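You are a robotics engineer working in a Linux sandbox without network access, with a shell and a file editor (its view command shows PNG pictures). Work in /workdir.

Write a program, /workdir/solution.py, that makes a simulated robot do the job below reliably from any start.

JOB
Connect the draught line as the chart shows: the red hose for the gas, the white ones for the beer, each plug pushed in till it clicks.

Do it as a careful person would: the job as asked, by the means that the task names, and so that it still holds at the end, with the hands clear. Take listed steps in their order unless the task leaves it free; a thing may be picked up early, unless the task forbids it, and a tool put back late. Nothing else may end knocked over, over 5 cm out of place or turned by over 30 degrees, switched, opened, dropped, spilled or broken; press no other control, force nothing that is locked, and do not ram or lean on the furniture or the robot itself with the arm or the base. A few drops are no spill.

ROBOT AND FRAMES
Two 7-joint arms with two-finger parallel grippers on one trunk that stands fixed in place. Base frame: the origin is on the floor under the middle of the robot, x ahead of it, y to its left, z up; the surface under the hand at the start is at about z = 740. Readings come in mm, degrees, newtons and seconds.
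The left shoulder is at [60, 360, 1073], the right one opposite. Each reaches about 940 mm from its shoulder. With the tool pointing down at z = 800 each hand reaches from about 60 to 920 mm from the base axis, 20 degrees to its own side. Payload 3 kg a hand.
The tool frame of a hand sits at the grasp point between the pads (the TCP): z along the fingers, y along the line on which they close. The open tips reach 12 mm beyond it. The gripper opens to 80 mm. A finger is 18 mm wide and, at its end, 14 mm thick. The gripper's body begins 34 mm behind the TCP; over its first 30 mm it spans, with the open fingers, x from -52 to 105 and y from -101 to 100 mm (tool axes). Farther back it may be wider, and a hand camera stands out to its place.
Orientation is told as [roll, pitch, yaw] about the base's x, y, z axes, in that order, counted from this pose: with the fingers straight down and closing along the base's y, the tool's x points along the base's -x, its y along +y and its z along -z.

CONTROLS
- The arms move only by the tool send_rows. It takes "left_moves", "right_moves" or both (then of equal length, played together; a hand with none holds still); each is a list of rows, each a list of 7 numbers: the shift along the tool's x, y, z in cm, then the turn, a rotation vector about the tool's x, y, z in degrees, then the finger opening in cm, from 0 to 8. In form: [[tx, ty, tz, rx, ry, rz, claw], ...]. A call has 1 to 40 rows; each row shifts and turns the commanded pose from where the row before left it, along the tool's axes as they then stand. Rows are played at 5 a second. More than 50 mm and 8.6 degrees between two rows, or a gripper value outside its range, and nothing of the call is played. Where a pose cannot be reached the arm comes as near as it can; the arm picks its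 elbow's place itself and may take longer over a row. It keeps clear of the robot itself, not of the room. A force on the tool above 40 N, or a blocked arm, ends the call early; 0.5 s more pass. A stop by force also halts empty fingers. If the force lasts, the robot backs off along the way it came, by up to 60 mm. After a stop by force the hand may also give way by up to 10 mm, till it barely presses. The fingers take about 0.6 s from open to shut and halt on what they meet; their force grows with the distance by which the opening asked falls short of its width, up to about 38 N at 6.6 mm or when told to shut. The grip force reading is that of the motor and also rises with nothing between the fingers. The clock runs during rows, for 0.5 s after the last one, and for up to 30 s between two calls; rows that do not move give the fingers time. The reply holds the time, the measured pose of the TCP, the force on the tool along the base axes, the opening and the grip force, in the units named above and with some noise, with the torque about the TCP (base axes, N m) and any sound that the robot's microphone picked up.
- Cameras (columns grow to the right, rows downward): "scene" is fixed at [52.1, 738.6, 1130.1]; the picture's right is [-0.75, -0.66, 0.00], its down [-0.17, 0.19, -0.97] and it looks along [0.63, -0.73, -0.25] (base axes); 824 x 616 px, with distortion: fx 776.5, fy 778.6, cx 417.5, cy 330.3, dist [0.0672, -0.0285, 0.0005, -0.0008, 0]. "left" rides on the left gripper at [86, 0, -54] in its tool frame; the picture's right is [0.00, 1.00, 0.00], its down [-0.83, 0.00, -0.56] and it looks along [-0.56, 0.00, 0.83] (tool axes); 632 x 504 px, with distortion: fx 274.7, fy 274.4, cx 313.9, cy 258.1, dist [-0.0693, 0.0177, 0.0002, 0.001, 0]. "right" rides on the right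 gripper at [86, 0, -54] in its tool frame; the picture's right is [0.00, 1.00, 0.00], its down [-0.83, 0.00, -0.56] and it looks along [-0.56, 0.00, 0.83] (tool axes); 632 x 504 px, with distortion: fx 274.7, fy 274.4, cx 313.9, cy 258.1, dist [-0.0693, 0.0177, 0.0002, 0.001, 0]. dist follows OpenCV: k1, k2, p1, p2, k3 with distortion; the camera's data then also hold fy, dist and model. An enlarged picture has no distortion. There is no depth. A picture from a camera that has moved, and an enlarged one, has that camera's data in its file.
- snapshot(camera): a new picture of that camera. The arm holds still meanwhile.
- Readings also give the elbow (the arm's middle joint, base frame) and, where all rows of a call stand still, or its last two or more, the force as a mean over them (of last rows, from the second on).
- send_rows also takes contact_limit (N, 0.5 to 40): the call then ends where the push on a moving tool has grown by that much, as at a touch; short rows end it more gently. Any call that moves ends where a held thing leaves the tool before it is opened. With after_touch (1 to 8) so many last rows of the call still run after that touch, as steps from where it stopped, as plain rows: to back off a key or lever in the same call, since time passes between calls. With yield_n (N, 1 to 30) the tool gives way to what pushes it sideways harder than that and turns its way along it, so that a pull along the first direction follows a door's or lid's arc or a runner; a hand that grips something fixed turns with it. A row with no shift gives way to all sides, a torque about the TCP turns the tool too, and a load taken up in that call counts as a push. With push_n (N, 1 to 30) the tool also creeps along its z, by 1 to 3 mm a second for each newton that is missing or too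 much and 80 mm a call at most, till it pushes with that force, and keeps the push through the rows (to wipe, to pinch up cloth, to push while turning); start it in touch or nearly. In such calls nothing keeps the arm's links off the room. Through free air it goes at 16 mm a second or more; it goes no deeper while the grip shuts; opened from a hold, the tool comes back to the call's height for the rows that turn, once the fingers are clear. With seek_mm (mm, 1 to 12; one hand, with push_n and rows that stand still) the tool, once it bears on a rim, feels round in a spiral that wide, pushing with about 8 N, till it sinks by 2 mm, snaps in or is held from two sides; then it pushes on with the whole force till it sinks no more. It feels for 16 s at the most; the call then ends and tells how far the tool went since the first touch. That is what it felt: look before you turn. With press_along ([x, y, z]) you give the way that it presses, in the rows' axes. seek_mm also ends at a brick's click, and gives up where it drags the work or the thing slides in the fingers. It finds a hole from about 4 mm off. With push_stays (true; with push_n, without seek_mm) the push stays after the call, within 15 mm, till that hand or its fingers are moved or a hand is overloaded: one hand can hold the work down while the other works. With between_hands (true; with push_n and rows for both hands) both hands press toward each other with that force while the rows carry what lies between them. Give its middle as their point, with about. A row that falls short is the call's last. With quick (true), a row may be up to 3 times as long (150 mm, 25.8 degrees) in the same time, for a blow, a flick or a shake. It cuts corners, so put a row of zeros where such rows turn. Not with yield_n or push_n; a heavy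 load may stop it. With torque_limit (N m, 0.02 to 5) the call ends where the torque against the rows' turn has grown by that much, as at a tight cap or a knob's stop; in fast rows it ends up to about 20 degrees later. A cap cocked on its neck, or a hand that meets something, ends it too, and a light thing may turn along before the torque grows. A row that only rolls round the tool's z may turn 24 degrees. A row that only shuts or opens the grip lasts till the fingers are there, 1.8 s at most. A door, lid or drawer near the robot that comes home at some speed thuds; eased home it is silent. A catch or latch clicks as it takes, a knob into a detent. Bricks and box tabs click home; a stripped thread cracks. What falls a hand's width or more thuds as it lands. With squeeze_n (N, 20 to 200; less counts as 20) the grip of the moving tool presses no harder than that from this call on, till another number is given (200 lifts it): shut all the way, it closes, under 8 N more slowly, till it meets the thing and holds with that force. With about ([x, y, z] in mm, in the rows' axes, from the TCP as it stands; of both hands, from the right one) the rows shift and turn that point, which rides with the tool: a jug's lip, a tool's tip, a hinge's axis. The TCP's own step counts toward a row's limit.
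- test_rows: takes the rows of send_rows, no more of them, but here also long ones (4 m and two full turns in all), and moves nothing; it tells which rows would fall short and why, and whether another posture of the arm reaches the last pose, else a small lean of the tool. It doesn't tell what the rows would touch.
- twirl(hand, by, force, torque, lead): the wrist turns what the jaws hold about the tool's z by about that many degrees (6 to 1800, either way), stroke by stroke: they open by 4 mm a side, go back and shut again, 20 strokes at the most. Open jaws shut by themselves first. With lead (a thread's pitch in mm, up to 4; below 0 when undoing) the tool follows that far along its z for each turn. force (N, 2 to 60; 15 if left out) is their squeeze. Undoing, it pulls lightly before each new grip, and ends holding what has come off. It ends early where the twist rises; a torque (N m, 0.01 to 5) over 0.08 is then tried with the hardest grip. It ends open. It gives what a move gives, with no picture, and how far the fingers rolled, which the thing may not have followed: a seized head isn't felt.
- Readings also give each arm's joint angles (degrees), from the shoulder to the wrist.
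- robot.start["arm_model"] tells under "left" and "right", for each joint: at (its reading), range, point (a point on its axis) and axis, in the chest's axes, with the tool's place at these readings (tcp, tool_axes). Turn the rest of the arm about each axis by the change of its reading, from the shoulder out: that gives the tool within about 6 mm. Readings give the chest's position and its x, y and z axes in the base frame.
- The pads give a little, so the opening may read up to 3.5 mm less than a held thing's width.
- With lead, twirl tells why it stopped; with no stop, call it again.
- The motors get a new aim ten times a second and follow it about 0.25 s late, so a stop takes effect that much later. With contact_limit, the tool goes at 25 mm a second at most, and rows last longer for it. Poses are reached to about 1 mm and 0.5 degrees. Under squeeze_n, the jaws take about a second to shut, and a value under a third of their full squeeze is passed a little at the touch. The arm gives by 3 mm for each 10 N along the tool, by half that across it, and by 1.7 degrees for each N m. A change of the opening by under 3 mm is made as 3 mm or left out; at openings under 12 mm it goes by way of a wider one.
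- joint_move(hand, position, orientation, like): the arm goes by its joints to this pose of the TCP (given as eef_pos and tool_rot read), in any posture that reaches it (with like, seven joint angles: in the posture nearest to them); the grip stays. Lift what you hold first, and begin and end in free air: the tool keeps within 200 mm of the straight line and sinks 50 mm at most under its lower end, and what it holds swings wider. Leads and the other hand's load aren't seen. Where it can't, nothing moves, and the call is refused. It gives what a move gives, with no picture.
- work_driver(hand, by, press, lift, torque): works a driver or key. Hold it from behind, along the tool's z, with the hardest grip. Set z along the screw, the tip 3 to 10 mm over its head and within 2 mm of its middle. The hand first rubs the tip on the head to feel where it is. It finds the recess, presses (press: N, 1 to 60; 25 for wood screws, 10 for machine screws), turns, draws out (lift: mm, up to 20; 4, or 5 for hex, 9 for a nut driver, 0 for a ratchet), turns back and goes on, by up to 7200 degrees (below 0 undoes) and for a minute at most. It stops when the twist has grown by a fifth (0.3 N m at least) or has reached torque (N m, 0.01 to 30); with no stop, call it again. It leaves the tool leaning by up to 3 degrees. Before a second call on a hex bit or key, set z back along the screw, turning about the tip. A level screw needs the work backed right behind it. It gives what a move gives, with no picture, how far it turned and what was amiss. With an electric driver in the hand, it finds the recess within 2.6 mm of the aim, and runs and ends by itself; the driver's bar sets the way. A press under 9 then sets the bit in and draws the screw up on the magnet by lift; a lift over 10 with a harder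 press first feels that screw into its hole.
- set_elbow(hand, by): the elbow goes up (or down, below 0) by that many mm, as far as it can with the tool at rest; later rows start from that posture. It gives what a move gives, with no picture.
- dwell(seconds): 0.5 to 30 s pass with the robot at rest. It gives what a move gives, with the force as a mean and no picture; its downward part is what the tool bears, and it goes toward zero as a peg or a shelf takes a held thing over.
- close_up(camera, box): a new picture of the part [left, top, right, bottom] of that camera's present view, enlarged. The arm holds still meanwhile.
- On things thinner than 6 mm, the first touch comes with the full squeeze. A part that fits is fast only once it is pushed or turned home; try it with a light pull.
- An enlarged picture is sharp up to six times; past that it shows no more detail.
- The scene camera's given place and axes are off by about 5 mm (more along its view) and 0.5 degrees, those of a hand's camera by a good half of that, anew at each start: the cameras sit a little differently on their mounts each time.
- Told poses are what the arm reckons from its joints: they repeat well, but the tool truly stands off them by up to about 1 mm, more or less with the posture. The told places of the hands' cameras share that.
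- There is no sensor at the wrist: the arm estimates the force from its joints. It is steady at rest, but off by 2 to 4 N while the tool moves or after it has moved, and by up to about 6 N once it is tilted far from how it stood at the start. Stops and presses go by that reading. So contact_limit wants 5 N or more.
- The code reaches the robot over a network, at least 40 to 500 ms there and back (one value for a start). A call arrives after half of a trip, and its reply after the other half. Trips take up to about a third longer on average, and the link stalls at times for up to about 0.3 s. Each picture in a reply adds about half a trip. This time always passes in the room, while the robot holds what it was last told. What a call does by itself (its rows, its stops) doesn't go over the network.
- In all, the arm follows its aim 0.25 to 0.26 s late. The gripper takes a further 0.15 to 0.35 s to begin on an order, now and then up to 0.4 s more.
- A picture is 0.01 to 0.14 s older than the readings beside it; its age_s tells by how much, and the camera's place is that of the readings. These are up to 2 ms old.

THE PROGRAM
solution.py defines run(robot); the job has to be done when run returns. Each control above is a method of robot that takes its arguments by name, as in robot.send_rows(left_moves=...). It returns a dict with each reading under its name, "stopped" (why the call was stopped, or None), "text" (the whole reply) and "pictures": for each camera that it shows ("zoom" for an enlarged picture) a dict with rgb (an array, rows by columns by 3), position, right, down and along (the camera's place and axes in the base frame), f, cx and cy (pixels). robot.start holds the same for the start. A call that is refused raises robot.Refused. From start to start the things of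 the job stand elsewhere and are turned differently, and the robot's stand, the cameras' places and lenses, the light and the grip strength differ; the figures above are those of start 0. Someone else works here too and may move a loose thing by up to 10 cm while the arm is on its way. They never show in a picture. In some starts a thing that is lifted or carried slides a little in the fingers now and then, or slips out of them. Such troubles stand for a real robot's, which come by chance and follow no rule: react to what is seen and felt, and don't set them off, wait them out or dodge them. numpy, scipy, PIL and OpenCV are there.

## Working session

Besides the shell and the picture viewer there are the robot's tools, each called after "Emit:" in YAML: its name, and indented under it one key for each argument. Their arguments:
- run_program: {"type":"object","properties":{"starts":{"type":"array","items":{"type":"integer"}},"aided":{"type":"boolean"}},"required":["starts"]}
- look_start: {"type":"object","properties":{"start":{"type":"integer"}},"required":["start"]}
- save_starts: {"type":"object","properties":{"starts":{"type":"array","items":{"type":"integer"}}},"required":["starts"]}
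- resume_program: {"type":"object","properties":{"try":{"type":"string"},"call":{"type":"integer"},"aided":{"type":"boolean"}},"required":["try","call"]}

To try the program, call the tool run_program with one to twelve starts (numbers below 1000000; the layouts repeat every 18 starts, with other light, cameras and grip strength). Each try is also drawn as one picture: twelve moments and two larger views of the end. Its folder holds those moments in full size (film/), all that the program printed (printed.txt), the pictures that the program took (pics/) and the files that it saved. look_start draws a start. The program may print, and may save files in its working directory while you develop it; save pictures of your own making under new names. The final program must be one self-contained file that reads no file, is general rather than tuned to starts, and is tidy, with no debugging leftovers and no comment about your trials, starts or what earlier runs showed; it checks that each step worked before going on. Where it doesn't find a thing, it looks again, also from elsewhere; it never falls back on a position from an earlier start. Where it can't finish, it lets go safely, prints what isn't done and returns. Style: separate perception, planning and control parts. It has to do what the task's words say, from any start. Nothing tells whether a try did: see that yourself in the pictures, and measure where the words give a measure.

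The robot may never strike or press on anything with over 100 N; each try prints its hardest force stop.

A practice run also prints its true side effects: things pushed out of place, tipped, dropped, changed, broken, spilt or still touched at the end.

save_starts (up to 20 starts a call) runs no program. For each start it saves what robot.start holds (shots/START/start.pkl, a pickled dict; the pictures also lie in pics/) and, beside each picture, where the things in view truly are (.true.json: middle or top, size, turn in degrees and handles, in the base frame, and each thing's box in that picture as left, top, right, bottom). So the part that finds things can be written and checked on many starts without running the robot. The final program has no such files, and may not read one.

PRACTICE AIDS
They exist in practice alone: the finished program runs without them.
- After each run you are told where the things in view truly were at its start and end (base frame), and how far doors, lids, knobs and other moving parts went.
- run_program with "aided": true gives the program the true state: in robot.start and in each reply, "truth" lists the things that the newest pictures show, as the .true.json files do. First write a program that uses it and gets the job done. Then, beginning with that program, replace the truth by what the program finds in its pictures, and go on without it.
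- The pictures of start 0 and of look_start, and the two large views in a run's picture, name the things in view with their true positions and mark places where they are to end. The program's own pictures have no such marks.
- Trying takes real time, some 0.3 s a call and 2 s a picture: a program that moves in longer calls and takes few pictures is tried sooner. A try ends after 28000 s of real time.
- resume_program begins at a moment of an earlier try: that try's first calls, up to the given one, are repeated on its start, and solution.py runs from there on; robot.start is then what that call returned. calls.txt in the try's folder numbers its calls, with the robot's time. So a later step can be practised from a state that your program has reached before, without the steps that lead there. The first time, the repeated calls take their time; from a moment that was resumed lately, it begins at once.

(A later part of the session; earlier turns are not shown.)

```bash
cd /workdir; sed -n 520,1006p parts/30_planning.py
```

```text
        poses = plug_poses(chains, link, back)
        axis = poses[:, None] + np.arange(-25, 36, 12)[:, None] * heading(poses[:, 2:])
        cost = (self.room_cost(poses, tilt, PLUG_OPENING, chain_balls(chains, link), spare)
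                + ramp(self.to_lying(axis).min(axis=1), 12 + spare / 2, 6)
                + 2 * BLOCKED * (bend * wanted_bend < 0) * (not second))
        at_socket = socket_pose(self.scene.sockets[port], port, 0.0, HOME)
        for side, arm in self.arms.items():
            starts = np.c_[poses[:, :2], arm.within_range(poses[:, 2])]
            looped = second and np.abs(starts[:, 2] - (bend - wanted_bend)) > 180
            yield side, starts, (cost + BLOCKED * looped + self.reach_cost(side, starts, tilt)
                                 + strain_cost(arm.strain(*at_socket, 0.0)))

    def insert_grips(self):
        for link, port in itertools.product(self.loose, self.ports):
            if self.hose.ends[link > 0]:
                tilt, back = plug_hold(port)
                risk = self.pinned_cost(link) + BLOCKED * overhang(self.scene, self.chain)
                for side, starts, costs in self.plug_options(self.chain[None], link, port, bool(self.seated)):
                    yield Grip(INSERT, side, starts[0], PLUG_OPENING, costs[0] + risk, tilt, link, back, port,
                               roll_for(self.scene, port))

    def grips_at(self, kind, link, pose, opening, cost, tilt=0.0, back=0.0):
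        cost += self.pinned_cost(link) + self.room_cost(pose[None], tilt, opening, chain_balls(self.chain, link))[0]
        for side, arm in self.arms.items():
            start = np.r_[pose[:2], arm.within_range(pose[2])]
            yield Grip(kind, side, start, opening, cost + self.reach_cost(side, start, tilt), tilt, link, back)

    def plug_grips(self, kind, cost=0.0):
        """Grips on the body of a plug, or on its stem, which takes less room."""
        ways = [(0, 25.0, 6.0, PLUG_OPENING, 0.12)]
        for flip in (0, 180):
            ways += [(flip, 0.0, 0.0, PLUG_OPENING, 0.0), (flip, 0.0, 5.0 - PLUG_TIP, STEM_OPENING, 0.6)]
        for link, (flip, tilt, back, opening, extra) in itertools.product(self.loose, ways):
            if self.hose.ends[link > 0]:
                pose = plug_poses(self.chain, link, back) + [0, 0, flip]
                yield from self.grips_at(kind, link, pose, opening, cost + extra, tilt, back)

    def stretch_grips(self):
        """Grips on straight stretches that lie on the bench; the pads would flick a bend straight."""
        yaws = link_yaws(self.chain)
        for link, flip in itertools.product(range(1, len(LINKS) - 1), (0, 180)):
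            bend = np.abs(np.diff(yaws[link - 1:link + 2])).sum()
            if bend < 38 and all(abs(STATIONS[link] - STATIONS[max(seat, 1)]) > DROOP for seat in self.seated):
                pose = np.r_[self.chain[link:link + 2].mean(axis=0), yaws[link] + flip]
                yield from self.grips_at(PULL, link, pose, HOSE_OPENING, 0.3 + 1.5 * ramp(bend, 22, 38))

    def rake_grips(self):
        """Places for the fingers just behind a stretch that is too near the appliances to grip."""
        near = self.chain[self.chain[:, 0] > self.scene.face_x - 135]
        starts = np.reshape([[x + gap, y, 0.0] for x, y in near for gap in (17, 22, 27)], (-1, 3))
        for tilt, opening in itertools.product((0.0, 14.0, 28.0), RAKE_OPENINGS) if len(near) else ():
            room = 0.3 + tilt / 100 + self.room_cost(starts, tilt, opening, chain_balls(self.chain))
            for side in self.arms:
                for start, cost in zip(starts, room + self.reach_cost(side, starts, tilt)):
                    yield Grip(RAKE, side, start, opening, cost, tilt)

    # What the hose does

    def simulate(self, grips, places, yaws, springiness):
        """Play moves of one kind on the model: the path, then the push into the socket or the letting go.

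        Returns the chain after each step, how fully its nodes lie on the bench then, and by how much
        the hose is too short for each move.
        """
        kind, ending = grips[0].kind, np.arange(1, 6)[:, None] / 5
        starts = np.array([grip.start for grip in grips])
        places = np.concatenate([places, places[:, -1:] + ending * X * (RUN_UP + HOME) * (kind == INSERT)], axis=1)
        places = np.swapaxes(places, 0, 1)[:, :, None]
        yaws = np.pad(yaws, ((0, 0), (0, len(ending))), "edge").T[..., None]
        pinned = np.zeros((len(places), len(grips), len(STATIONS)), bool)
        targets = np.tile(self.chain, pinned.shape[:2] + (1, 1))
        walls = np.maximum([self.scene.face_x - 4, self.scene.area[2] - 3], targets)
        lying = np.ones(pinned.shape)
        offsets = self.chain - starts[:, None, :2]
        engaged = np.s_[:] if kind == INSERT else np.s_[:-len(ending)]
        if kind == RAKE:
            half = np.array([[grip.opening / 2 + FINGER_THICKNESS] for grip in grips])
            raked = (offsets[..., 0] < 0) & (np.abs(offsets[..., 1]) < half)
            walls[engaged, ..., 0] = np.where(raked, places[..., 0] - FINGER_HALF_WIDTH - 5, walls[..., 0])[engaged]
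        else:
            links = np.array([[grip.link] for grip in grips])
            pinned[engaged] = np.abs(np.arange(len(STATIONS)) - links - 0.5) < 1
            ahead = (offsets * heading(starts[:, 2:])[..., :2]).sum(axis=2)
            targets = np.where(pinned[..., None], (places + ahead[..., None] * heading(yaws))[..., :2], targets)
            from_hand = np.maximum(STATIONS[links] - STATIONS, STATIONS - STATIONS[links + 1])
            lying[engaged] = ramp(from_hand / LIFT[kind] ** 0.3, 40, 60)
        for link in self.seated:
            pinned[..., link:link + 2] = True
            lying *= ramp(np.abs(STATIONS - STATIONS[max(link, 1)]), 150, 300)
        history = slide(self.chain, (lying + 0.01) * FRICTION, pinned, targets, walls, STIFFNESS * springiness)
        return history, lying, (np.linalg.norm(history - targets, axis=3) * pinned)[4:].max(axis=(0, 2))

    def peril(self, chains):
        """Cost of the hose's lying near an edge or near the things at the side."""
        left, inside = self.scene.area[2], self.scene.inside(chains)
        return (edge_cost(inside[..., self.plug_nodes].min(axis=-1)) + np.maximum(-inside, 0).sum(axis=-1) / 150
                + 0.7 * ramp(chains[..., self.plug_nodes, 1].max(axis=-1), left - 40, left - 5)
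                + 0.3 * ramp(chains[..., 1].max(axis=-1), left - 20, left - 3))

    def shove_cost(self, history, lying):
        """Cost of running into other hoses; a loose one is shoved along, maybe toward an edge."""
        steps, firmness = np.diff(history, axis=0), np.where(self.plug_nodes, 1.0, 0.6)
        touching = (self.to_lying(history[1:]) < 12) & (lying > 0.3)
        hooking = (self.to_fixed(history[1:]) < 14) * lying * self.plug_nodes
        per_mm = touching * np.where(self.plug_nodes, 0.006, 0.0003) + 0.025 * hooking
        cost = (np.linalg.norm(steps, axis=3) * per_mm).sum(axis=(0, 2))
        for other, distance in self.movable.items():
            gaps = distance(history)
            meets = (gaps[1:] < np.minimum(gaps[:-1], 12)) & (lying > 0.3) & (self.plug_nodes | (gaps[0].min() > 8))
            ways = np.take_along_axis(steps, meets.argmax(axis=0)[None, ..., None], axis=0)[0]
            ways /= np.linalg.norm(ways, axis=2, keepdims=True) + 1e-6
            pushes = (steps * ways).sum(axis=3) * np.logical_or.accumulate(meets) * lying * firmness
            shoves = ways * pushes.cumsum(axis=0).max(axis=0)[..., None]
            shove = shoves[np.arange(len(shoves)), np.linalg.norm(shoves, axis=2).argmax(axis=1)]
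            ends = np.array([end.centre[:2] for end in other.ends if end])
            before, after = (edge_cost(self.scene.inside(ends + by).min(axis=-1) - 20) for by in (0, shove[:, None]))
            cost += np.linalg.norm(shove, axis=1) / 120 + np.maximum(after - before, 0)
        return cost

    def tangle_cost(self, grips, history, lying):
        """Cost of a plug's running into the other half of its own hose, which the model lets it pass."""
        cost = 0.0
        for link in self.loose:
            far = np.abs(BALL_STATIONS - STATIONS[link]) > STATIONS[-1] / 2
            middles = plug_poses(history, link)[..., None, :2]
            gaps = np.linalg.norm(BALL_SHARES[far] @ history - middles, axis=3) - BALL_RADII[far]
            down = np.minimum(lying[..., link:link + 2].max(axis=2, keepdims=True), lying @ BALL_SHARES[far].T) > 0.3
            down |= np.array([[self.pinned_cost(grip.link) > 0] for grip in grips if grip.kind != RAKE] or False)
            nearer = min(gaps[0].min(), PLUG_RADIUS) - np.where(down, gaps[1:], np.inf).min(axis=(0, 2))
            cost = np.maximum(cost, ramp(nearer, 2, 7))
        return cost * (2.5 * BLOCKED if self.crossed else 1.0)

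    def dragged(self, grips, places, yaws, springiness):
        """The chains that moves along the bench leave, and the cost of what the hose does on the way."""
        history, lying, too_short = self.simulate(grips, places, yaws, springiness)
        history = np.r_[np.broadcast_to(self.chain, history[:1].shape), history]
        peril, bends = self.peril(history), np.abs(np.diff(link_yaws(history[::4])))
        cost = (peril.max(axis=0) - peril[0] + self.shove_cost(history, lying) + 2 * BLOCKED * ramp(too_short, 2, 6)
                + BLOCKED * ramp(bends.max(axis=(0, 2)), 55, 100) ** 2
                + 2.0 * self.covered(self.chain) * ramp(self.to_upper(places).min(axis=1), 25, 8))
        cost += 3 * BLOCKED * len(self.linked) + self.tangle_cost(grips, history, lying)
        if grips[0].kind == PULL:       # a hose that is wound round the fingers would be lifted with them
            at_hand = np.abs(np.arange(len(LINKS) - 1) + 0.5 - [[grip.link] for grip in grips]) < 2
            cost += 1.5 * ramp((bends[STEPS // 4] * at_hand).sum(axis=1), 80, 140)
        return history[-1], cost

    def fling_cost(self, plug):
        """Cost of what hoisting by a plug does to the loose hoses on top.

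        Their bends are drawn toward the hand, and that swings their plugs away from it, maybe off the bench.
        """
        cost = 2.0 * plug.hooks
        for other in (other for other in self.hose.beneath if not other.ports):
            away = np.mean([end.centre for end in other.ends if end], axis=0) - plug.centre
            cost += edge_cost(self.scene.inside(plug.centre + away * max(230 / np.linalg.norm(away), 1.0)))
        return cost

    def hoisted(self, grips, goals, springiness):
        """The chains that hoisting leaves, and the cost of what they stir up or land on."""
        turn = np.diff(link_yaws(self.chain)).sum()
        turns = np.sign([-turn if grip.link else turn for grip in grips]) * (157 - 28 * np.log(springiness))
        yaws = goals[:, 2] + [plug_poses(self.chain, grip.link)[2] - grip.start[2] for grip in grips]
        tips = goals[:, :2] + np.array([[PLUG_TIP + grip.back] for grip in grips]) * heading(yaws)[:, :2]
        chains = laid_down(tips, yaws, turns)
        balls = BALL_SHARES @ chains
        touch_down = (BALL_STATIONS < 60) | (BALL_STATIONS > STATIONS[-1] - 110)
        walls = np.minimum(self.scene.face_x - balls[..., 0], self.scene.area[2] - balls[..., 1]).min(axis=1)
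        cost = (BLOCKED * ramp(self.to_lying(balls[:, touch_down]).min(axis=1), 26, 8) + shortfall(walls, 40, 15)
                + 2.0 * ramp(self.to_hanging(balls).min(axis=1), 25, 5) + BLOCKED * ramp(np.abs(yaws), 110, 140))
        outward = np.linspace(balls[:, 3], balls[:, -4], 12)     # the free plug's way as the hose spreads
        cost += 2 * BLOCKED * ramp(self.to_hanging(outward).min(axis=0), 16, 7)
        cost += 0.3 * edge_cost(self.scene.inside(outward[-1]) - 30)    # where it stops is not sure
        flings = [end and self.fling_cost(end) for end in self.hose.ends]
        cost += [flings[grip.link > 0] for grip in grips]
        return np.where([[[grip.link > 0]] for grip in grips], chains[:, ::-1], chains), cost

    def hand_cost(self, grips, places, axes, yaws):
        """Cost of the hand's own way: its length, its room and the strain on the arm."""
        kind = grips[0].kind
        cost = (np.linalg.norm(np.diff(places, axis=1), axis=2) / 1500 + np.abs(np.diff(yaws)) / 800).sum(axis=1)
        for side, arm in self.arms.items():
            rows = [k for k, grip in enumerate(grips) if grip.side == side]
            cost[rows] += 0.5 * strain_cost(arm.strain(places[rows], axes[rows], yaws[rows]).max(axis=1))
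        places, axes, yaws = places[:, 1::2], axes[:, 1::2], yaws[:, 1::2]
        gaps = self.scene.firm_gap(places, axes)
        cost += 0.5 * ramp(gaps, 20, 4).mean(axis=1) + BARRED * (gaps.min(axis=1) < 3)
        if kind == INSERT:
            tips = places[..., 0] + np.array([[PLUG_TIP + grip.back] for grip in grips]) * heading(yaws)[..., 0]
            return cost + 2.0 * ramp(tips[:, 3:].max(axis=1), self.scene.face_x - RUN_UP + 3, self.scene.face_x - 15)
        fingers = (finger_box(max(grip.opening for grip in grips)),)
        cost += shortfall(gap_to_balls(fingers, places, axes, self.fixed).min(axis=1), 8, -2, BARRED)
        if kind == RAKE:
            return cost + 0.6 * ramp(gap_to_balls((CAMERA_BOX,), places, axes, self.others).min(axis=1), 3, -5)
        ends, tilts = np.c_[places[:, -1, :2], yaws[:, -1]], np.array([grip.tilt for grip in grips])
        return cost + self.room_cost(ends, tilts, PLUG_OPENING, np.zeros((0, 4)))

    # How it can go on

    def plug_cost(self, chains, link, port, second):
        """Least cost of taking up a plug from where the model puts it, which is only roughly right."""
        return np.min([costs for _, _, costs in self.plug_options(chains, link, port, second, spare=20.0)], axis=0)

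    def hoist_cost(self, chains):
        return BLOCKED * self.covered(chains) + np.min(
            [self.room_cost(plug_poses(chains, link), 0.0, PLUG_OPENING, chain_balls(chains, link), spare=30.0)
             for link in self.loose], axis=0)

    def second_cost(self, grips, chains):
        """Cost of getting at the other plug once the first is in."""
        cost = np.zeros(len(grips))
        for link, port in {(grip.link, grip.port) for grip in grips}:
            rows = [k for k, grip in enumerate(grips) if (grip.link, grip.port) == (link, port)]
            best = self.plug_cost(chains[rows], PLUG_LINKS[link == 0], MATE_OF[port], True)
            to_face = self.scene.face_x - chains[rows, 0 if link else -1, 0]
            cost[rows] = np.minimum(best, 2.2 + 0.2 * best) + 2.0 * ramp(to_face, 60, 10)
        return cost

    def goal_cost(self, chains):
        """Cost of plugging in a hose that is left like that."""
        if self.seated:
            return self.plug_cost(chains, *self.loose, *self.ports, True)
        costs = []
        for link, port in itertools.product(self.loose, self.ports):
            poses, socket = plug_poses(chains, link), self.scene.sockets[port]
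< truncated 9 characters >   toward_mate = np.sign(self.scene.sockets[MATE_OF[port]][1] - socket[1])
            later = self.plug_cost(chains, PLUG_LINKS[link == 0], MATE_OF[port], True)
            off = poses - [socket[0] - 130, socket[1] + 50 * toward_mate, 0.0]
            costs.append(self.plug_cost(chains, link, port, False) + 0.3 * np.minimum(later, BLOCKED)
                         + np.linalg.norm(off / [150, 150, 100], axis=1))
        return np.min(costs, axis=0) + 0.3 * self.overlap(chains)

    def overlap(self, chains):
        """Cost of leaving the hose on a loose one."""
        near = [ramp(distance(BALL_SHARES @ chains), 22, 6) for distance in self.movable.values()]
        return sum(0.8 * n.max(axis=1) + 0.03 * n.sum(axis=1) for n in near)

    def outlook(self, grips, chains):
        """Cost of going on from where each move leaves the hose."""
        kind = grips[0].kind
        if kind == INSERT and self.seated:
            return 0.0
        cost = self.peril(chains) * (1.0 if kind == HOIST else 0.5) + 2 * BLOCKED * ramp(self_gap(chains), 24, 4)
        if kind == INSERT:
            return cost + self.second_cost(grips, chains) + self.covered(self.chain) * self.covered(chains)
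        if kind == HOIST:
            return cost + self.goal_cost(chains)
        direct = self.goal_cost(chains) + self.covered(chains)
        return cost + (direct if self.seated else np.minimum(direct, 1.5 + self.hoist_cost(chains)))

    # The search

    def judge(self, trials, springiness):
        """The cost of each (grip, controls) and the chain that it leaves."""
        grips, controls = [grip for grip, _ in trials], np.array([controls for _, controls in trials])
        kind = grips[0].kind
        places, axes, yaws = path_poses(grips, controls)
        if kind == HOIST:
            chains, cost = self.hoisted(grips, controls[:, 3], springiness)
        else:
            chains, cost = self.dragged(grips, places, yaws, springiness)
        idle = 2.0 * ramp(np.linalg.norm(chains - self.chain, axis=2).max(axis=1), 40, 10)
        return (cost + idle + [grip.cost for grip in grips] + self.hand_cost(grips, places, axes, yaws)
                + self.outlook(grips, chains)), chains

    def cheapest(self, trials, count):
        return [trials[k] for k in np.argsort(self.judge(trials, 1.0)[0])[:count]]

    def varied(self, grip, controls, amount):
        spread = np.array([30, 0, 0] if grip.kind == RAKE else [60, 70, 35])
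        if grip.kind == INSERT:
            return controls + amount * self.random.normal(0, np.outer([0, 1, 1, 0], spread))
        onward = np.outer(np.linspace(0, 1, 4), self.random.normal(0, spread))
        bulge = self.random.normal(0, np.outer([0, 0.3, 0.3, 0], spread) * (grip.kind != RAKE))
        return controls + amount * (onward + bulge)

    def first_guess(self, grip):
        if grip.kind == HOIST:
            front, right, left = self.scene.area
            goal = self.random.uniform([front + 30, right + 50, -110], [self.scene.face_x - 70, left - 70, 110])
            controls = np.linspace(grip.start, goal + Z * (grip.start[2] - plug_poses(self.chain, grip.link)[2]), 4)
            controls[1:3, 0] = self.scene.face_x - 170
            return controls
        if grip.kind == INSERT:
            goal = np.r_[socket_pose(self.scene.sockets[grip.port], grip.port, grip.roll, -RUN_UP)[0][:2], 0.0]
            controls = np.linspace(grip.start, goal, 4) - np.outer([0, 30, 30, 0], X)
        else:
            controls = np.linspace(grip.start, grip.start - (60 if grip.kind == RAKE else 20) * X, 4)
        return self.varied(grip, controls, self.random.uniform(0.3, 1.3))

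    def reachable(self, grip, controls):
        poses = [(*floor_poses(grip.start, grip.tilt), grip.start[2]), *zip(*path_of(grip, controls, 2))]
        if grip.kind == INSERT:
            poses.append((*socket_pose(self.scene.sockets[grip.port], grip.port, grip.roll, HOME + 6), 0.0))
        else:
            poses.append((*floor_poses(controls[3], grip.tilt), controls[3, 2]))
        return all(self.arms[grip.side].posture(*pose)[1] < 2 for pose in poses)

    def failure_cost(self, grip):
        """Cost of trying again where grips have failed, the more so in the very same way."""
        here = [old for old in self.failed if np.linalg.norm(old.start[:2] - grip.start[:2]) < 10]
        alike = [old for old in here if old.side == grip.side and abs(old.start[2] - grip.start[2]) < 15]
        return 0.4 * len(here) ** 2 + 0.5 * len(alike) ** 2

    def search(self, grips, draws, amounts):
        """Moves with the grips, best first: random curves, then variations of the best by `amounts`."""
        grips = [replace(grip, cost=grip.cost + self.failure_cost(grip)) for grip in grips if grip.cost < 2 * BLOCKED]
        if not grips:
            return []
        chance = np.exp(-2.0 * np.array([grip.cost for grip in grips]))
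        drawn = [grips[k] for k in self.random.choice(len(grips), draws, p=chance / chance.sum())]
        trials = [(grip, self.first_guess(grip)) for grip in drawn]
        best = self.cheapest(trials, draws // 12)
        for amount in amounts:
            trials = [(grip, self.varied(grip, controls, amount)) for grip, controls in best for _ in range(6)]
            best = self.cheapest(best + trials, len(best))
        costs, chains = self.judge(best * 3, np.repeat([1.0, 0.6, 1.6], len(best)))
        costs = costs.reshape(3, -1).mean(axis=0)
        return [Move(self.hose, *best[k], costs[k], chains[k]) for k in np.argsort(costs) if costs[k] < BARRED]

    def first_reachable(self, moves, count):
        return list(itertools.islice((move for move in moves if self.reachable(move.grip, move.controls)), count))

    def insertions(self):
        return self.first_reachable(self.search(self.insert_grips(), 48 if self.seated else 120, (0.4, 0.2)), 1)

    def shifts(self):
        """The best hoists, and unless those are easy, pulls and rakes."""
        moves = []
        if not self.seated:
            caught = self.hose.beneath or None in self.hose.ends or self.scene.inside(self.chain).min() < -40
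            cost = sum(0.3 * times if other in self.linked else BLOCKED + 0.7 * times
                       for other, times in self.hose.beneath.items())
            grips = [replace(grip, arch=ARCH * bool(caught)) for grip in self.plug_grips(HOIST, cost)]
            moves = self.first_reachable(self.search(grips, 720, (0.4, 0.25, 0.15)), 3)
        if not moves or moves[0].grip.cost > 1.0:
            grips = itertools.chain(self.plug_grips(PULL), self.stretch_grips())
            others = self.search(grips, 240, (0.45, 0.25)) + self.search(self.rake_grips(), 96, (0.5,))
            moves += self.first_reachable(sorted(others, key=lambda move: move.cost), 3)
        return moves

    def sequel_cost(self, move):
        """Cost of the best insertion after a shift, or of hoisting the hose first."""
        later = copy.copy(self)
        later.chain = move.outcome
        if move.grip.kind == HOIST:
            later.to_upper = plan_view()
        costs = [sequel.cost for sequel in later.search(later.insert_grips(), 36, (0.3,))] + [2 * BLOCKED + 1]
        if move.grip.kind != HOIST and not self.seated:
            costs.append(2.5 + self.hoist_cost(move.outcome[None])[0])
        return min(costs)


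class Clearer(Planner):
    """Searches for the best move that takes a loose hose off the others and out of the way of `line`."""

    def goal_cost(self, chains):
        return (0.5 * fencing(self.scene, self.line, chains) + 2.0 * self.overlap(chains) + self.hoist_cost(chains)
                + BLOCKED * overhang(self.scene, chains, spare=10.0))


class Fisher(Planner):
    """Searches for a pull in a high arch that brings the dangling plug of a begun hose back on the bench."""

    def length_to(self, place):
        """Length of hose from the seated plug to a place on it."""
        points = self.hose.points
        return arc_lengths(points)[np.linalg.norm(points[:, :2] - place[:2], axis=1).argmin()]

    def edge_grips(self):
        """Grips near the edge, with the fingers wide enough for a hose that springs askew."""
        points = self.hose.points
        last_inside = np.argmax(np.r_[self.scene.inside(points) < 5, True]) - 1
        for back, flip in itertools.product((8, 18, 28), (0, 180)):
            before, place, after = along_curve(points, arc_lengths(points)[last_inside] - back + np.arange(-8, 9, 8))
            link = 1 + int(np.linalg.norm(self.chain[1:-2] - place[:2], axis=1).argmin())
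            for grip in self.grips_at(PULL, link, np.r_[place[:2], yaw_of(after - before) + flip], 50.0, 0.0):
                yield from (replace(grip, arch=arch) for arch in (100.0, 130.0, 160.0, 190.0))

    def first_guess(self, grip):
        reaches = self.random.uniform([0.3, 0.3, 0.6], [0.9, 1.1, 0.9]) * self.length_to(grip.start)
        ways = 180 + self.random.choice((-1, 1)) * self.random.uniform([0, 30, -20], [90, 110, 50])
        places = self.hose.points[0] + reaches[:, None] * heading(ways)
        turn = self.random.uniform(-170, 170) * self.random.uniform(0.6, 1.4, 3)
        return np.r_[[grip.start], np.c_[places[:, :2], grip.start[2] + turn]]

    def plug_way(self, places, free, yaws):
        """The way of the plug from the top of the arch on: it hangs toward `yaws`, then is pushed or drawn along."""
        reaches = np.sqrt(np.maximum(free ** 2 - (places[..., 2] - BENCH_Z) ** 2, (0.45 * free) ** 2))
        way = []
        for k in range(STEPS // 2, STEPS):
            toward = yaw_of(way[-1] - places[:, k]) if way else yaws
            way.append(places[:, k] + reaches[:, k, None] * heading(toward))
        return np.stack(way, axis=1)

    def dragged(self, grips, places, yaws, springiness):
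        collar, top = self.hose.points[0], STEPS // 2
        held = np.array([[self.length_to(grip.start)] for grip in grips])
        free = HOSE_LENGTH + LINKS[-1] - held
        own_yaws = link_yaws(self.chain)
        yaws = yaws + [[180 * round((own_yaws[grip.link] - grip.start[2]) / 180)] for grip in grips]
        onward, chord_yaws = heading(yaws), yaw_of(places - collar)
        winding = np.abs(yaws - own_yaws[0] - wrap(chord_yaws - own_yaws[0]))
        corners = np.stack(np.broadcast_arrays(collar, collar - 30 * X, places - 30 * onward, places), axis=2)
        slack = held - np.linalg.norm(np.diff(corners, axis=2), axis=3).sum(axis=2)
        clearance = np.hypot(places[:, top, 2] - BENCH_Z, np.maximum(self.scene.inside(places[:, top]), 0)) - free[:, 0]
        hanging = yaw_of(onward[:, top] + heading(chord_yaws[:, top]))
        ways = np.array([self.plug_way(places, free, hanging + doubt) for doubt in (0, -35, 35)])
        lines = np.concatenate([corners[:, -1, :1] + LINKS[0] * X, corners[:, -1], ways[0, :, -1:]], axis=1)[..., :2]
        kinks = np.abs(np.diff(link_yaws(lines)))[:, 1:]
        cost = (np.maximum(20 * ramp(np.arange(STEPS), 0, 8) - slack, 0).max(axis=1) / 2
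                + np.maximum(30 - clearance, 0) / 15 + ramp(slack[:, -1], 50, 130)
                + BLOCKED * ramp(kinks - [20, 70, 20], 0, 60).sum(axis=1)
                + 2 * BLOCKED * ramp(winding.max(axis=1), 90, 180)
                + BLOCKED * ramp(self.to_fixed(ways).min(axis=2), 40, 10).mean(axis=0)
                + edge_cost(self.scene.inside(ways).min(axis=2) - 15).max(axis=0)
                + shortfall(self.scene.face_x - ways[..., 0].max(axis=2), 50, 15).mean(axis=0))
        return np.array([along_curve(line, STATIONS * arc_lengths(line)[-1] / STATIONS[-1]) for line in lines]), cost

    def insertions(self):
        return []

    def shifts(self):
        return self.first_reachable(self.search(self.edge_grips(), 1200, (0.5, 0.4, 0.3, 0.2)), 1)

    def sequel_cost(self, move):
        return 0.0


def open_tasks(scene):
    """(hose, line, delay) for each way of going on.

    A begun hose comes first. The lines cross, and plugs lie freest if they are laid from the right.
    """
    def middle(line):
        return np.mean([scene.sockets[port][1] for port in line])

    for colour in ("red", "white"):
        lines = sorted((tuple(line) for c, *line in CHART if c == colour), key=middle)
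        fresh = [line for line in lines if not set(line) & set(scene.taken)]
        for hose in (hose for hose in scene.hoses if hose.colour == colour):
            if not hose.ports:
                yield from ((hose, line, 6.0 + 3.5 * k) for k, line in enumerate(fresh))
            elif len(hose.ports) == 1 and MATE_OF[hose.ports[0]] not in scene.taken:
                yield hose, next(line for line in lines if hose.ports[0] in line), 0.0


def choose_move(scene, arms, failed, spent, random):
    """The best next move: with a hose whose turn it is, or with one that is in the way of that.

    `spent` counts the moves toward each line since the last click: they make a risky insertion,
    or another line, more welcome.
    """
    def hindrances(hose, line):
        """The cost of going on with each other loose hose where it is."""
        return {other: fencing(scene, line, chain_of(other)) + 2 * BLOCKED * (other in hose.beneath)
                + 2 * BLOCKED * overhang(scene, chain_of(other)) * (not hose.ports)
                for other in scene.hoses if other is not hose and not other.ports}

    def least_cost(task):
        hose, line, delay = task
        return delay + 0.6 * spent[line] + 1.0 + sum(min(cost, 4.0) for cost in hindrances(hose, line).values())

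    def offers(hose, line):
        """(cost, move) of the ways to get on with a hose."""
        planner = (Fisher if dangles(scene, hose) else Planner)(scene, hose, line, arms, failed, random)
        hindering = hindrances(hose, line)
        if not planner.ports:
            return []
        shift_cost = 0.2 + 0.4 * spent[line]
        unsure = hose.ports and hose.colour == "white" and hose.certainty < 6 - spent[line]
        found = [] if unsure else [(move.cost, move) for move in planner.insertions()]
        if not found or found[0][0] > 1.2 + shift_cost:
            found += [(move.cost + shift_cost + planner.sequel_cost(move), move) for move in planner.shifts()]
        for other, cost in hindering.items():
            if cost > 4.0:
                found += [(move.cost + shift_cost + 3.5 - cost, move)
                          for move in Clearer(scene, other, line, arms, failed, random).shifts()]
        return [(cost + sum(hindering.values()), move) for cost, move in found]

    best = None
    for hose, line, delay in sorted(open_tasks(scene), key=least_cost):
        if best and best.cost < least_cost((hose, line, delay)) + 0.5:
            break
        for cost, move in offers(hose, line):
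            move = replace(move, cost=cost + delay + 0.6 * spent[line], line=line)
            best = move if best is None or move.cost < best.cost else best
    return best
```

```bash
cd /workdir; cat parts/00_head.py; cat dev/wrap.py | head -120
```

```text
"""Connect the draught line as the chart on the wall shows.

Perception finds the sockets, the plugs and the run of each hose with the hand cameras.
Planning picks the next plug to push in, or a hose to pull clear, with a model of the hand
and of a hose that slides on the bench. Control carries that out and checks it.
Lengths are in mm and angles in degrees, in the base frame, unless said otherwise.
"""
import copy
import itertools
import re
from collections import Counter
from dataclasses import dataclass, field, replace

import cv2
import numpy as np
from scipy import ndimage, optimize
from scipy.spatial import cKDTree
from scipy.spatial.transform import Rotation

CHART = (("red", "CO2 OUT", "KEG GAS"),
         ("white", "KEG BEER", "FILTER IN"),
         ("white", "FILTER OUT", "COOLER IN"),
         ("white", "COOLER OUT", "TAP IN"))
# An appliance is known by its colour and its number of sockets; they are named left to right.
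PORTS = {("black", 1): ("CO2 OUT",),
         ("black", 2): ("KEG GAS", "KEG BEER"),
         ("red", 2): ("COOLER IN", "COOLER OUT"),
         ("blue", 2): ("FILTER IN", "FILTER OUT"),
         ("wood", 1): ("TAP IN",)}
COLOUR_OF = {port: colour for colour, *ports in CHART for port in ports}
MATE_OF = {a: b for _, *ports in CHART for a, b in (ports, ports[::-1])}

BENCH_Z = 740.0
RING_RADII = (7.6, 11.0)    # the grey ring round a socket
# A plug is measured along its axis from the middle of its eight-sided body.
PLUG_HALF = 13.0            # half the body's length
PLUG_RADIUS = 8.3
PLUG_TIP = 29.0             # end of the metal stem
STEM_RADIUS = 4.0
PLUG_TAIL = 24.0            # end of the collar, where the hose begins
HOSE_RADIUS = 3.0
HOSE_LENGTH = 434.0         # from collar to collar
DROOP = 250.0               # length of hose that hangs clear of the bench behind a socket

X, Y, Z = np.eye(3)
FINGERS_DOWN = np.diag([-1.0, 1.0, -1.0])


class Trouble(Exception):
    """A step did not work out."""


def ramp(value, low, high):
    return np.clip((value - low) / (high - low), 0.0, 1.0)


def heading(yaw):
    """Level unit vector(s) for a yaw."""
    a = np.radians(yaw)
    return np.stack([np.cos(a), np.sin(a), np.zeros_like(a)], axis=-1)


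def yaw_of(v):
    return np.degrees(np.arctan2(v[..., 1], v[..., 0]))


def wrap(angle):
    return (angle + 180.0) % 360.0 - 180.0


def hand_axes(yaw, tilt=0.0, roll=0.0):
    """Tool axes with the fingers tilted toward `yaw` and rolled about that direction."""
    angles = np.stack(np.broadcast_arrays(yaw, roll, np.negative(tilt)), axis=-1)
    turn = Rotation.from_euler("ZXY", angles.reshape(-1, 3), degrees=True).as_matrix()
    return turn.reshape(angles.shape + (3,)) @ FINGERS_DOWN


def arc_lengths(points):
    return np.r_[0.0, np.cumsum(np.linalg.norm(np.diff(points, axis=0), axis=1))]


def along_curve(points, at):
    """The points of a polyline at the given arc lengths."""
    s = arc_lengths(points)
    return np.stack([np.interp(at, s, c) for c in points.T], axis=-1)



# ===== dev wrapper =====
import pickle, time, traceback, builtins
np.set_printoptions(precision=1, suppress=True, linewidth=200)
LOG = open('log.txt', 'w'); REC = []
def log(*a): LOG.write(' '.join(map(str, a)) + '\n'); LOG.flush()
def print(*a): log('PRINT', *a, *([traceback.format_exc()] if any(isinstance(x, Exception) and not isinstance(x, Trouble) for x in a) else [])); builtins.print(*a) if not str(a[0]).startswith('Trying') else None
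_note = Hand.note
def note(self, r):
    _note(self, r)
    extra = [l for l in r['text'].split('\n') if not l.startswith(('t:', 'left_', 'right_', 'chest', 'left joints', 'right joints'))]
    log('  ', r.get('t'), self.side[0], self.position, r[self.side + '_tool_rot'], 'F', r[self.side + '_force'], 'w', self.width, 'J', [int(a) for a in r[self.side + '_joint angles']], *extra)
Hand.note = note
_BM = BenchMap.__init__
def bm(self, tiles, *a):
    _BM(self, tiles, *a); REC.append(('bench', [(t.picture, t.tool_position, t.tool_axes) for t in tiles], a))
BenchMap.__init__ = bm
_survey = Job.survey
def survey(self, **k):
    _survey(self, **k); s = self.scene
    REC.append(('scene', dict(sockets=s.sockets, area=s.area, taken=s.taken, mount=self.hand.mount, plugged=list(self.entered), strays=s.strays, beneath=[[s.hoses.index(u) for u in h.beneath.elements()] for h in s.hoses], hoses=[(h.colour, [e and vars(e) for e in h.ends], h.points, h.certainty) for h in s.hoses])))
    log('SCENE', s.taken, [(h.colour[0], h.ports, int(arc_lengths(h.points)[-1]), int(h.certainty), h.ends[1] is not None, [s.hoses.index(u) for u in h.beneath.elements()]) for h in s.hoses], 'strays', len(s.strays))
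Job.survey = survey
_co = Job.carry_out
def co(self, m):
    g = m.grip; rec = dict(hose=[h is m.hose for h in self.scene.hoses].index(True), grip=vars(g), controls=m.controls, cost=m.cost, outcome=m.outcome, ok=False)
    REC.append(('move', rec)); log('MOVE', g.kind, m.hose.colour, g.side, g.port, 'link', g.link, g.start, 'cost %.2f %.2f' % (m.cost, g.cost), m.controls[3])
    _co(self, m); rec['ok'] = True
Job.carry_out = co
_fp = fit_plug
def fit_plug(views, colour, guess, search):
    p, q = _fp(views, colour, guess, search); REC.append(('fit', [(v.picture, v.tool_position, v.tool_axes) for v in views], colour, vars(guess), vars(p), q)); log('   FIT', p.centre, round(p.yaw, 1), 'pitch %.1f' % p.pitch, 'from', guess.centre, round(guess.yaw, 1), 'q %.2f' % q); return p, q
_fs = find_stretch
def find_stretch(view, colour, place, yaw, *a):
    r = _fs(view, colour, place, yaw, *a); log('   STRETCH', place, r); REC.append(('stretch', (view.picture, view.tool_position, view.tool_axes), colour, place, yaw)); return r
_ir = Hand.in_reach
def ir(self, *p):
    r = _ir(self, *p); log('   TEST', len(p), r); return r
Hand.in_reach = ir
MOST_MOVES = 40
_ph = Job.press_home
def ph(self, port):
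    log('PRESS', port); REC.append(('press', port)); _ph(self, port)
Job.press_home = ph
_run = run
def run(robot):
    t0 = time.process_time()
    try: _run(robot)
    except Exception: log(traceback.format_exc()); builtins.print(traceback.format_exc()[-600:])
    pickle.dump(dict(start={k: v for k, v in robot.start.items() if k != 'pictures'}, rec=REC), open('rec.pkl', 'wb'))
    builtins.print(''.join(dict(insert='I',pull='p',hoist='h',rake='r')[r[1]['grip']['kind']] + ('' if r[1]['ok'] else '!') for r in REC if r[0] == 'move'), 'presses', sum(r[0] == 'press' for r in REC), 'cpu', int(time.process_time() - t0))
```

```bash
cd /workdir; grep -n "PRESS\|PRINT\|MOVE" runs/062_start178/log.txt | cut -c1-150; echo; awk '/PRESS TAP/{c++} c==1{print; n++} n>28{exit}' runs/062_start178/log.txt | cut -c1-330
```

```text
22:MOVE rake white right None link None [725.2 -33.2   0. ] cost 11.97 0.44 [678.8 -33.2   0. ]
37:MOVE hoist white right None link 21 [648.5 -13.2 120.5] cost 12.04 0.00 [699.9 -84.3  23.8]
56:MOVE insert white right TAP IN link 21 [ 722.7 -155.9    9.5] cost 11.18 0.00 [ 713.1 -270.2    0. ]
79:MOVE insert white right COOLER OUT link 21 [ 696.5 -100.3   47. ] cost 3.68 0.00 [706.1 -27.2   0. ]
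103:PRINT Trying anew: the plug does not click
106:MOVE insert white right COOLER OUT link 21 [ 705.1 -101.1   47. ] cost 5.24 0.90 [706.1 -27.2   0. ]
131:MOVE rake red left None link None [745.3 156.2   0. ] cost 13.72 0.58 [705.5 156.2   0. ]
146:MOVE hoist red left None link 0 [ 663.4  121.7 -129.5] cost 11.39 0.43 [692.3  62.4 -36.5]
165:MOVE insert red left CO2 OUT link 0 [709.9 182.4   0. ] cost 9.52 0.00 [712.8 295.6   0. ]
188:MOVE insert red left KEG GAS link 21 [691.   93.1 -62. ] cost 1.88 0.06 [712.8 198.5   0. ]
212:MOVE pull white right None link 15 [ 588.2 -222.9   78.5] cost 11.97 0.30 [ 608.  -249.2   64.7]
229:MOVE insert white right FILTER OUT link 0 [ 681.  -130.6   60. ] cost 9.84 0.00 [ 713.1 -174.1    0. ]
252:MOVE insert white right COOLER IN link 21 [627.6 -33.2  65.5] cost 0.31 0.03 [706.1  36.8   0. ]
275:MOVE pull white right None link 21 [566.1  31.4  82.5] cost 10.93 0.00 [574.1  42.2   1.9]
293:MOVE pull white right None link 0 [574.2  41.9  20.5] cost 11.48 0.00 [614.5  96.9  30.4]
311:MOVE insert white left KEG BEER link 0 [ 585.8   22.2 -163. ] cost 10.30 0.00 [713.1 150.6   0. ]
335:MOVE pull white left None link 21 [543.1 169.3   0. ] cost 32.38 5.10 [546.6 108.9  54.4]
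349:PRINT Trying anew: the fingers met something
352:PRESS COOLER IN
364:PRESS COOLER OUT
377:PRESS FILTER OUT
389:PRESS KEG BEER
402:PRESS KEG GAS
414:PRESS TAP IN
436:PRESS COOLER IN
449:PRESS COOLER OUT
462:PRESS FILTER OUT
474:PRESS KEG BEER
487:PRESS KEG GAS
499:PRESS TAP IN
512:MOVE pull white left None link 21 [ 542.2  171.3 -180. ] cost 29.22 1.01 [ 561.5   67.4 -142.8]
531:MOVE pull white right None link 20 [615.1 105.5  30.8] cost 29.56 2.31 [594.1 117.5  55.8]
548:MOVE pull white left None link 19 [639.6 139.   26. ] cost 31.24 2.30 [640.9 130.5  36. ]
565:MOVE pull white left None link 21 [ 603.8  100.8 -142.5] cost 30.38 0.00 [ 618.4   76.4 -124.8]
583:PRINT Trying anew: no way to go on is in sight
586:MOVE pull white right None link 0 [609.4  67.   50.5] cost 10.21 0.60 [624.6 136.2 106.3]
605:MOVE pull white left None link 21 [ 585.9  145.9 -129.5] cost 15.79 0.00 [ 610.9   68.2 -103.3]
624:MOVE insert white left FILTER IN link 21 [ 617.3   80.8 -105. ] cost 9.63 4.99 [ 712.8 -126.1    0. ]
654:PRINT Connected, but a plug may not be all the way home: CO2 OUT to KEG GAS
655:PRINT All four lines are connected.

PRESS TAP IN
   1013.6 l [ 350.1  480.4 1119.7] [0.0, 0.1, 0.2] F [-0.2, 2.7, -0.6] w 79.7 J [-22, -45, 0, 151, 0, 73, -22]
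   1016.3 r [ 745.7 -270.2  990.4] [0.1, -24.9, 0.1] F [1.3, -2.3, -0.2] w 80.0 J [7, 20, 0, 112, -7, 22, 13]
   1018.0 r [ 745.8 -269.9  875.3] [0.2, -24.9, -0.1] F [1.7, -0.9, -0.4] w 25.0 J [9, 32, -2, 112, -9, 10, 16]
   1021.8 r [ 766.6 -270.4  799.7] [0.1, -24.8, -0.1] F [1.9, -0.3, 1.0] w 25.0 J [9, 44, -3, 104, -9, 6, 16]
   1023.1 r [ 767.2 -270.1  799.9] [0.1, -24.8, -0.1] F [1.5, -1.2, 1.0] w 15.7 J [9, 44, -3, 104, -9, 6, 16]
   1026.0 r [ 767.4 -270.2  799.6] [0.2, -24.5, -0.1] F [-2.5, -1.5, 1.3] w 15.7 J [9, 44, -2, 104, -9, 6, 16] stopped in row 11 (right hand): the force on the tool changed by as much as was asked; the commanded pose now lies on the row's line, as far along as the tool got
   1027.5 r [ 767.5 -270.2  799.7] [-0.2, -24.2, 0.0] F [-29.7, -2.8, 8.4] w 15.7 J [9, 44, -3, 104, -9, 7, 16]
   1029.7 r [ 767.5 -270.2  799.8] [-0.2, -24.2, 0.0] F [1.4, -0.5, 0.9] w 24.6 J [9, 44, -3, 104, -9, 7, 16]
   1031.2 r [ 769.4 -270.   809. ] [0.1, -25.0, -0.1] F [-1.8, -1.5, 0.2] w 24.6 J [9, 43, -3, 104, -9, 6, 16] stopped in row 2 (right hand): the force on the tool changed by as much as was asked; the commanded pose now lies on the row's line, as far along as the tool got
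   1032.5 r [ 767.2 -270.3  814. ] [0.1, -25.1, -0.1] F [-1.2, -1.5, -0.8] w 24.6 J [9, 42, -3, 105, -9, 6, 16] stopped in row 1 (right hand): the force on the tool changed by as much as was asked; the commanded pose now lies on the row's line, as far along as the tool got
   1033.3 r [ 767.5 -270.2  813.9] [0.2, -25.3, -0.2] F [-3.2, -2.0, -0.6] w 24.6 J [9, 42, -3, 105, -9, 6, 16]
   1035.1 r [ 767.5 -270.2  814.2] [0.2, -25.5, -0.2] F [1.6, -1.6, -0.5] w 49.6 J [9, 42, -3, 105, -9, 6, 16]
   1036.4 r [ 766.5 -270.1  815.4] [-0.1, -25.0, 0.0] F [-2.2, -1.0, -0.1] w 49.6 J [9, 42, -3, 105, -9, 7, 16] stopped in row 1 (right hand): the force on the tool changed by as much as was asked; the commanded pose now lies on the row's line, as far along as the tool got
   1037.1 r [ 766.5 -270.2  815.4] [-0.1, -25.0, 0.0] F [-2.5, -1.2, -0.1] w 49.6 J [9, 42, -3, 105, -9, 7, 16]
   1039.1 r [ 766.5 -270.2  815.7] [-0.1, -25.2, 0.0] F [1.6, -1.6, 0.3] w 79.7 J [9, 42, -3, 105, -9, 6, 16]
   1040.3 r [ 765.8 -269.5  816.6] [0.1, -24.8, -0.1] F [-0.9, -2.3, -0.6] w 79.7 J [9, 42, -3, 105, -9, 7, 16] stopped in row 1 (right hand): the force on the tool changed by as much as was asked; the commanded pose now lies on the row's line, as far along as the tool got
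   1041.1 r [ 766.  -269.5  816.6] [0.1, -25.0, -0.1] F [-1.8, -1.6, -0.7] w 79.7 J [9, 42, -3, 105, -9, 7, 16]
   1042.9 r [ 766.  -269.8  816.5] [-0.1, -25.0, 0.1] F [-3.2, -2.0, -1.8] w 30.4 J [9, 42, -3, 105, -9, 7, 16]
   1044.4 r [ 769.  -269.5  990.3] [-0.1, -24.5, 0.1] F [1.6, -0.9, -0.4] w 30.4 J [7, 23, 0, 106, -7, 25, 13]
   1046.8 r [ 656.3   14.  1093.7] [-0.1, 7.9, -0.2] F [0.2, -1.1, -0.2] w 30.4 J [30, 35, 0, 63, 3, 88, 31]
SCENE ('CO2 OUT', 'COOLER IN', 'COOLER OUT', 'FILTER OUT', 'KEG BEER', 'KEG GAS', 'TAP IN') [('r', ['CO2 OUT', 'KEG GAS'], 439, 32, True, []), ('w', ['COOLER IN', 'FILTER OUT'], 435, 26, True, [2]), ('w', ['COOLER OUT', 'TAP IN'], 440, 26, True, []), ('w', ['KEG BEER'], 444, 1, True, [])] strays 0
PRESS COOLER IN
   1052.8 r [ 349.7 -480.4 1119.6] [0.0, 0.1, 0.2] F [2.4, -0.9, 0.0] w 30.4 J [-22, -45, 0, 151, 0, 74, -22]
   1055.6 l [735.5  36.6 989.3] [0.3, -29.7, -0.1] F [1.0, 1.8, -2.6] w 79.7 J [27, 29, -1, 98, -26, 28, 47]
   1057.3 l [734.5  36.9 873.3] [-0.1, -30.0, 0.1] F [0.3, 1.3, -1.4] w 24.6 J [30, 40, -6, 98, -31, 16, 55]
   1061.1 l [759.9  36.8 799.6] [-0.1, -30.0, 0.1] F [1.2, 1.0, -2.7] w 24.6 J [30, 52, -7, 88, -30, 13, 55]
   1062.5 l [759.9  36.8 799.7] [-0.1, -30.0, 0.1] F [1.0, 1.0, -2.4] w 15.7 J [30, 52, -7, 88, -30, 13, 55]
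   1065.4 l [761.6  36.3 799.4] [0.1, -29.7, 0.1] F [0.3, 2.2, -2.2] w 15.7 J [29, 53, -7, 87, -30, 14, 54] stopped in row 12 (left hand): the force on the tool changed by as much as was asked; the commanded pose now lies on the row's line, as far along as the tool got
```

```bash
cd /workdir; grep -n "PRESS\|PRINT\|MOVE" runs/062_start181/log.txt | cut -c1-150; echo;  grep -n "PRESS\|PRINT\|MOVE" runs/062_start173/log.txt | cut -c1-150
```

```text
22:MOVE hoist white right None link 0 [517.3 -18.8 125.5] cost 10.80 0.00 [ 570.9 -114.    14. ]
42:MOVE hoist white right None link 0 [ 457.9 -173.2   64. ] cost 13.57 0.12 [537.5 -31.9  40.8]
60:MOVE rake red left None link None [566.7 193.1   0. ] cost 14.57 0.44 [522.3 193.1   0. ]
75:MOVE hoist red left None link 21 [508.1  80.4 -96. ] cost 12.14 0.60 [540.3  26.5 -44.1]
93:MOVE insert red left CO2 OUT link 0 [578.8 169.7  -9.5] cost 9.73 0.00 [562.8 247.4   0. ]
117:MOVE insert red left KEG GAS link 21 [507.8  45.4 -54.5] cost 2.45 0.00 [562.8 150.    0. ]
140:MOVE hoist white right None link 21 [540.1 -26.8  45. ] cost 12.39 0.00 [515.3 -31.5 -45.7]
160:MOVE pull white left None link 6 [463.5 -76.7 -14.3] cost 16.37 0.30 [430.5 -58.8 -64. ]
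177:MOVE hoist white right None link 0 [ 531.3 -141.9    4. ] cost 9.14 0.00 [ 567.7 -116.5   15.2]
196:MOVE insert white left COOLER OUT link 0 [ 554.2 -123.    13.5] cost 8.11 0.02 [556.  -76.4   0. ]
224:PRINT Trying anew: the plug does not click
227:MOVE insert white right COOLER OUT link 0 [ 553.6 -122.8   17. ] cost 8.95 0.40 [555.8 -75.9   0. ]
252:PRINT Trying anew: the plug does not click
255:MOVE insert white right COOLER OUT link 0 [ 553.1 -125.1    9.5] cost 11.36 2.10 [556.  -76.4   0. ]
283:PRINT Trying anew: the plug does not click
286:MOVE insert white right TAP IN link 21 [ 520.3 -215.3  -35.5] cost 12.74 0.00 [ 563.  -319.8    0. ]
302:PRINT Trying anew: the hose has caught on something or slipped
305:MOVE hoist white right None link 0 [ 571.8 -125.    11.5] cost 12.68 0.00 [ 515.8 -103.9   41.8]
323:MOVE hoist white right None link 21 [ 518.7 -108.4   32. ] cost 13.06 0.00 [ 575.4 -104.1  -11. ]
337:PRINT Trying anew: the hose has caught on something or slipped
340:MOVE hoist white right None link 0 [ 426.7 -270.5  -48.5] cost 14.18 0.00 [ 526.9 -279.3  -37.6]
359:MOVE insert white right COOLER OUT link 0 [ 574.1 -159.3   26.5] cost 11.02 0.00 [556.  -76.4   0. ]
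387:PRINT Trying anew: the plug does not click
390:MOVE insert white left COOLER OUT link 21 [ 577.5 -161.4   21. ] cost 12.23 0.61 [556.  -76.4   0. ]
419:PRINT Trying anew: the plug does not click
422:MOVE hoist white right None link 0 [ 569.8 -231.1  -20.5] cost 14.26 0.00 [ 570.9 -199.2   16.2]
441:MOVE insert white right TAP IN link 21 [ 564.8 -200.2   24.5] cost 13.23 0.00 [ 563.  -319.8    0. ]
464:MOVE insert white right COOLER OUT link 21 [ 480.  -116.   114.5] cost 0.19 0.00 [556.  -76.4   0. ]
487:MOVE insert white right FILTER OUT link 0 [514.5 -25.4 -43. ] cost 8.63 0.09 [ 563.  -223.5    0. ]
510:MOVE insert white right COOLER IN link 21 [494.3 -42.4  62. ] cost 0.23 0.11 [556.  -12.5   0. ]
533:MOVE insert white left KEG BEER link 21 [480.6 118.  -99.5] cost 9.47 0.21 [563.  101.5   0. ]
557:MOVE insert white left FILTER IN link 21 [426.  -21.1 -94. ] cost 0.25 0.00 [ 562.8 -174.9    0. ]
583:PRINT All four lines are connected.

22:MOVE hoist white right None link 21 [ 660.5 -103.2   86. ] cost 8.25 0.00 [707.1 -83.1  23.4]
41:MOVE insert white right TAP IN link 21 [ 720.8 -184.8   -3.5] cost 7.75 0.00 [ 713.2 -319.7    0. ]
65:MOVE insert white right COOLER OUT link 21 [703.5 -89.2  43. ] cost 3.37 0.00 [706.2 -77.3   0. ]
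88:MOVE pull white left None link 0 [ 582.   178.3 -129.5] cost 11.88 0.12 [560.9  87.6 -66.1]
107:MOVE hoist red left None link 21 [654.8 -10.2 -73. ] cost 9.35 0.00 [686.1  24.5 -30.4]
125:MOVE insert red left CO2 OUT link 0 [706.8  99.3  -9.5] cost 8.19 0.00 [713.5 246.4   0. ]
148:MOVE insert red left KEG GAS link 21 [671.3  15.7 -58. ] cost 0.99 0.00 [713.5 148.6   0. ]
171:MOVE insert white left COOLER IN link 0 [615.1 123.3 -69. ] cost 9.91 0.52 [706.5 -13.6   0. ]
194:MOVE pull white right None link 14 [583.1 -35.  142.6] cost 2.30 0.30 [ 560.2 -102.8  119.8]
211:MOVE insert white right FILTER OUT link 21 [ 683.8 -203.4  -54.5] cost 1.08 0.01 [ 713.2 -224.     0. ]
234:MOVE pull white right None link 6 [ 590.8 -342.8   68.7] cost 26.60 0.30 [ 605.7 -331.5   42.5]
250:MOVE insert white right KEG BEER link 0 [ 684.9 -222.2   56.5] cost 19.28 1.36 [713.2 100.8   0. ]
273:MOVE rake white left None link None [721.8  44.5   0. ] cost 7.66 0.58 [649.   44.5   0. ]
288:MOVE pull white left None link 14 [577.7 -43.3 -71.5] cost 5.41 0.30 [ 579.2   -4.2 -128.1]
304:MOVE pull white right None link 14 [510.9  61.5  69.1] cost 7.17 0.04 [560.5  32.1  98.8]
311:PRINT Trying anew: the hose is not where it was
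314:MOVE pull white left None link 14 [ 511.3   60.4 -110.9] cost 8.79 0.43 [559.7  32.5 -91.6]
321:PRINT Trying anew: the hose is not where it was
324:MOVE pull white left None link 13 [ 513.9   75.1 -103.4] cost 9.96 0.00 [562.1  56.7 -83.6]
330:PRINT Trying anew: the hose is not where it was
333:MOVE pull white right None link 13 [514.   73.8  75.7] cost 11.31 0.40 [577.8  55.2  89.2]
353:MOVE insert white right FILTER IN link 21 [ 632.1 -115.5  -69. ] cost 5.17 1.36 [ 713.2 -176.2    0. ]
381:PRINT All four lines are connected.
```

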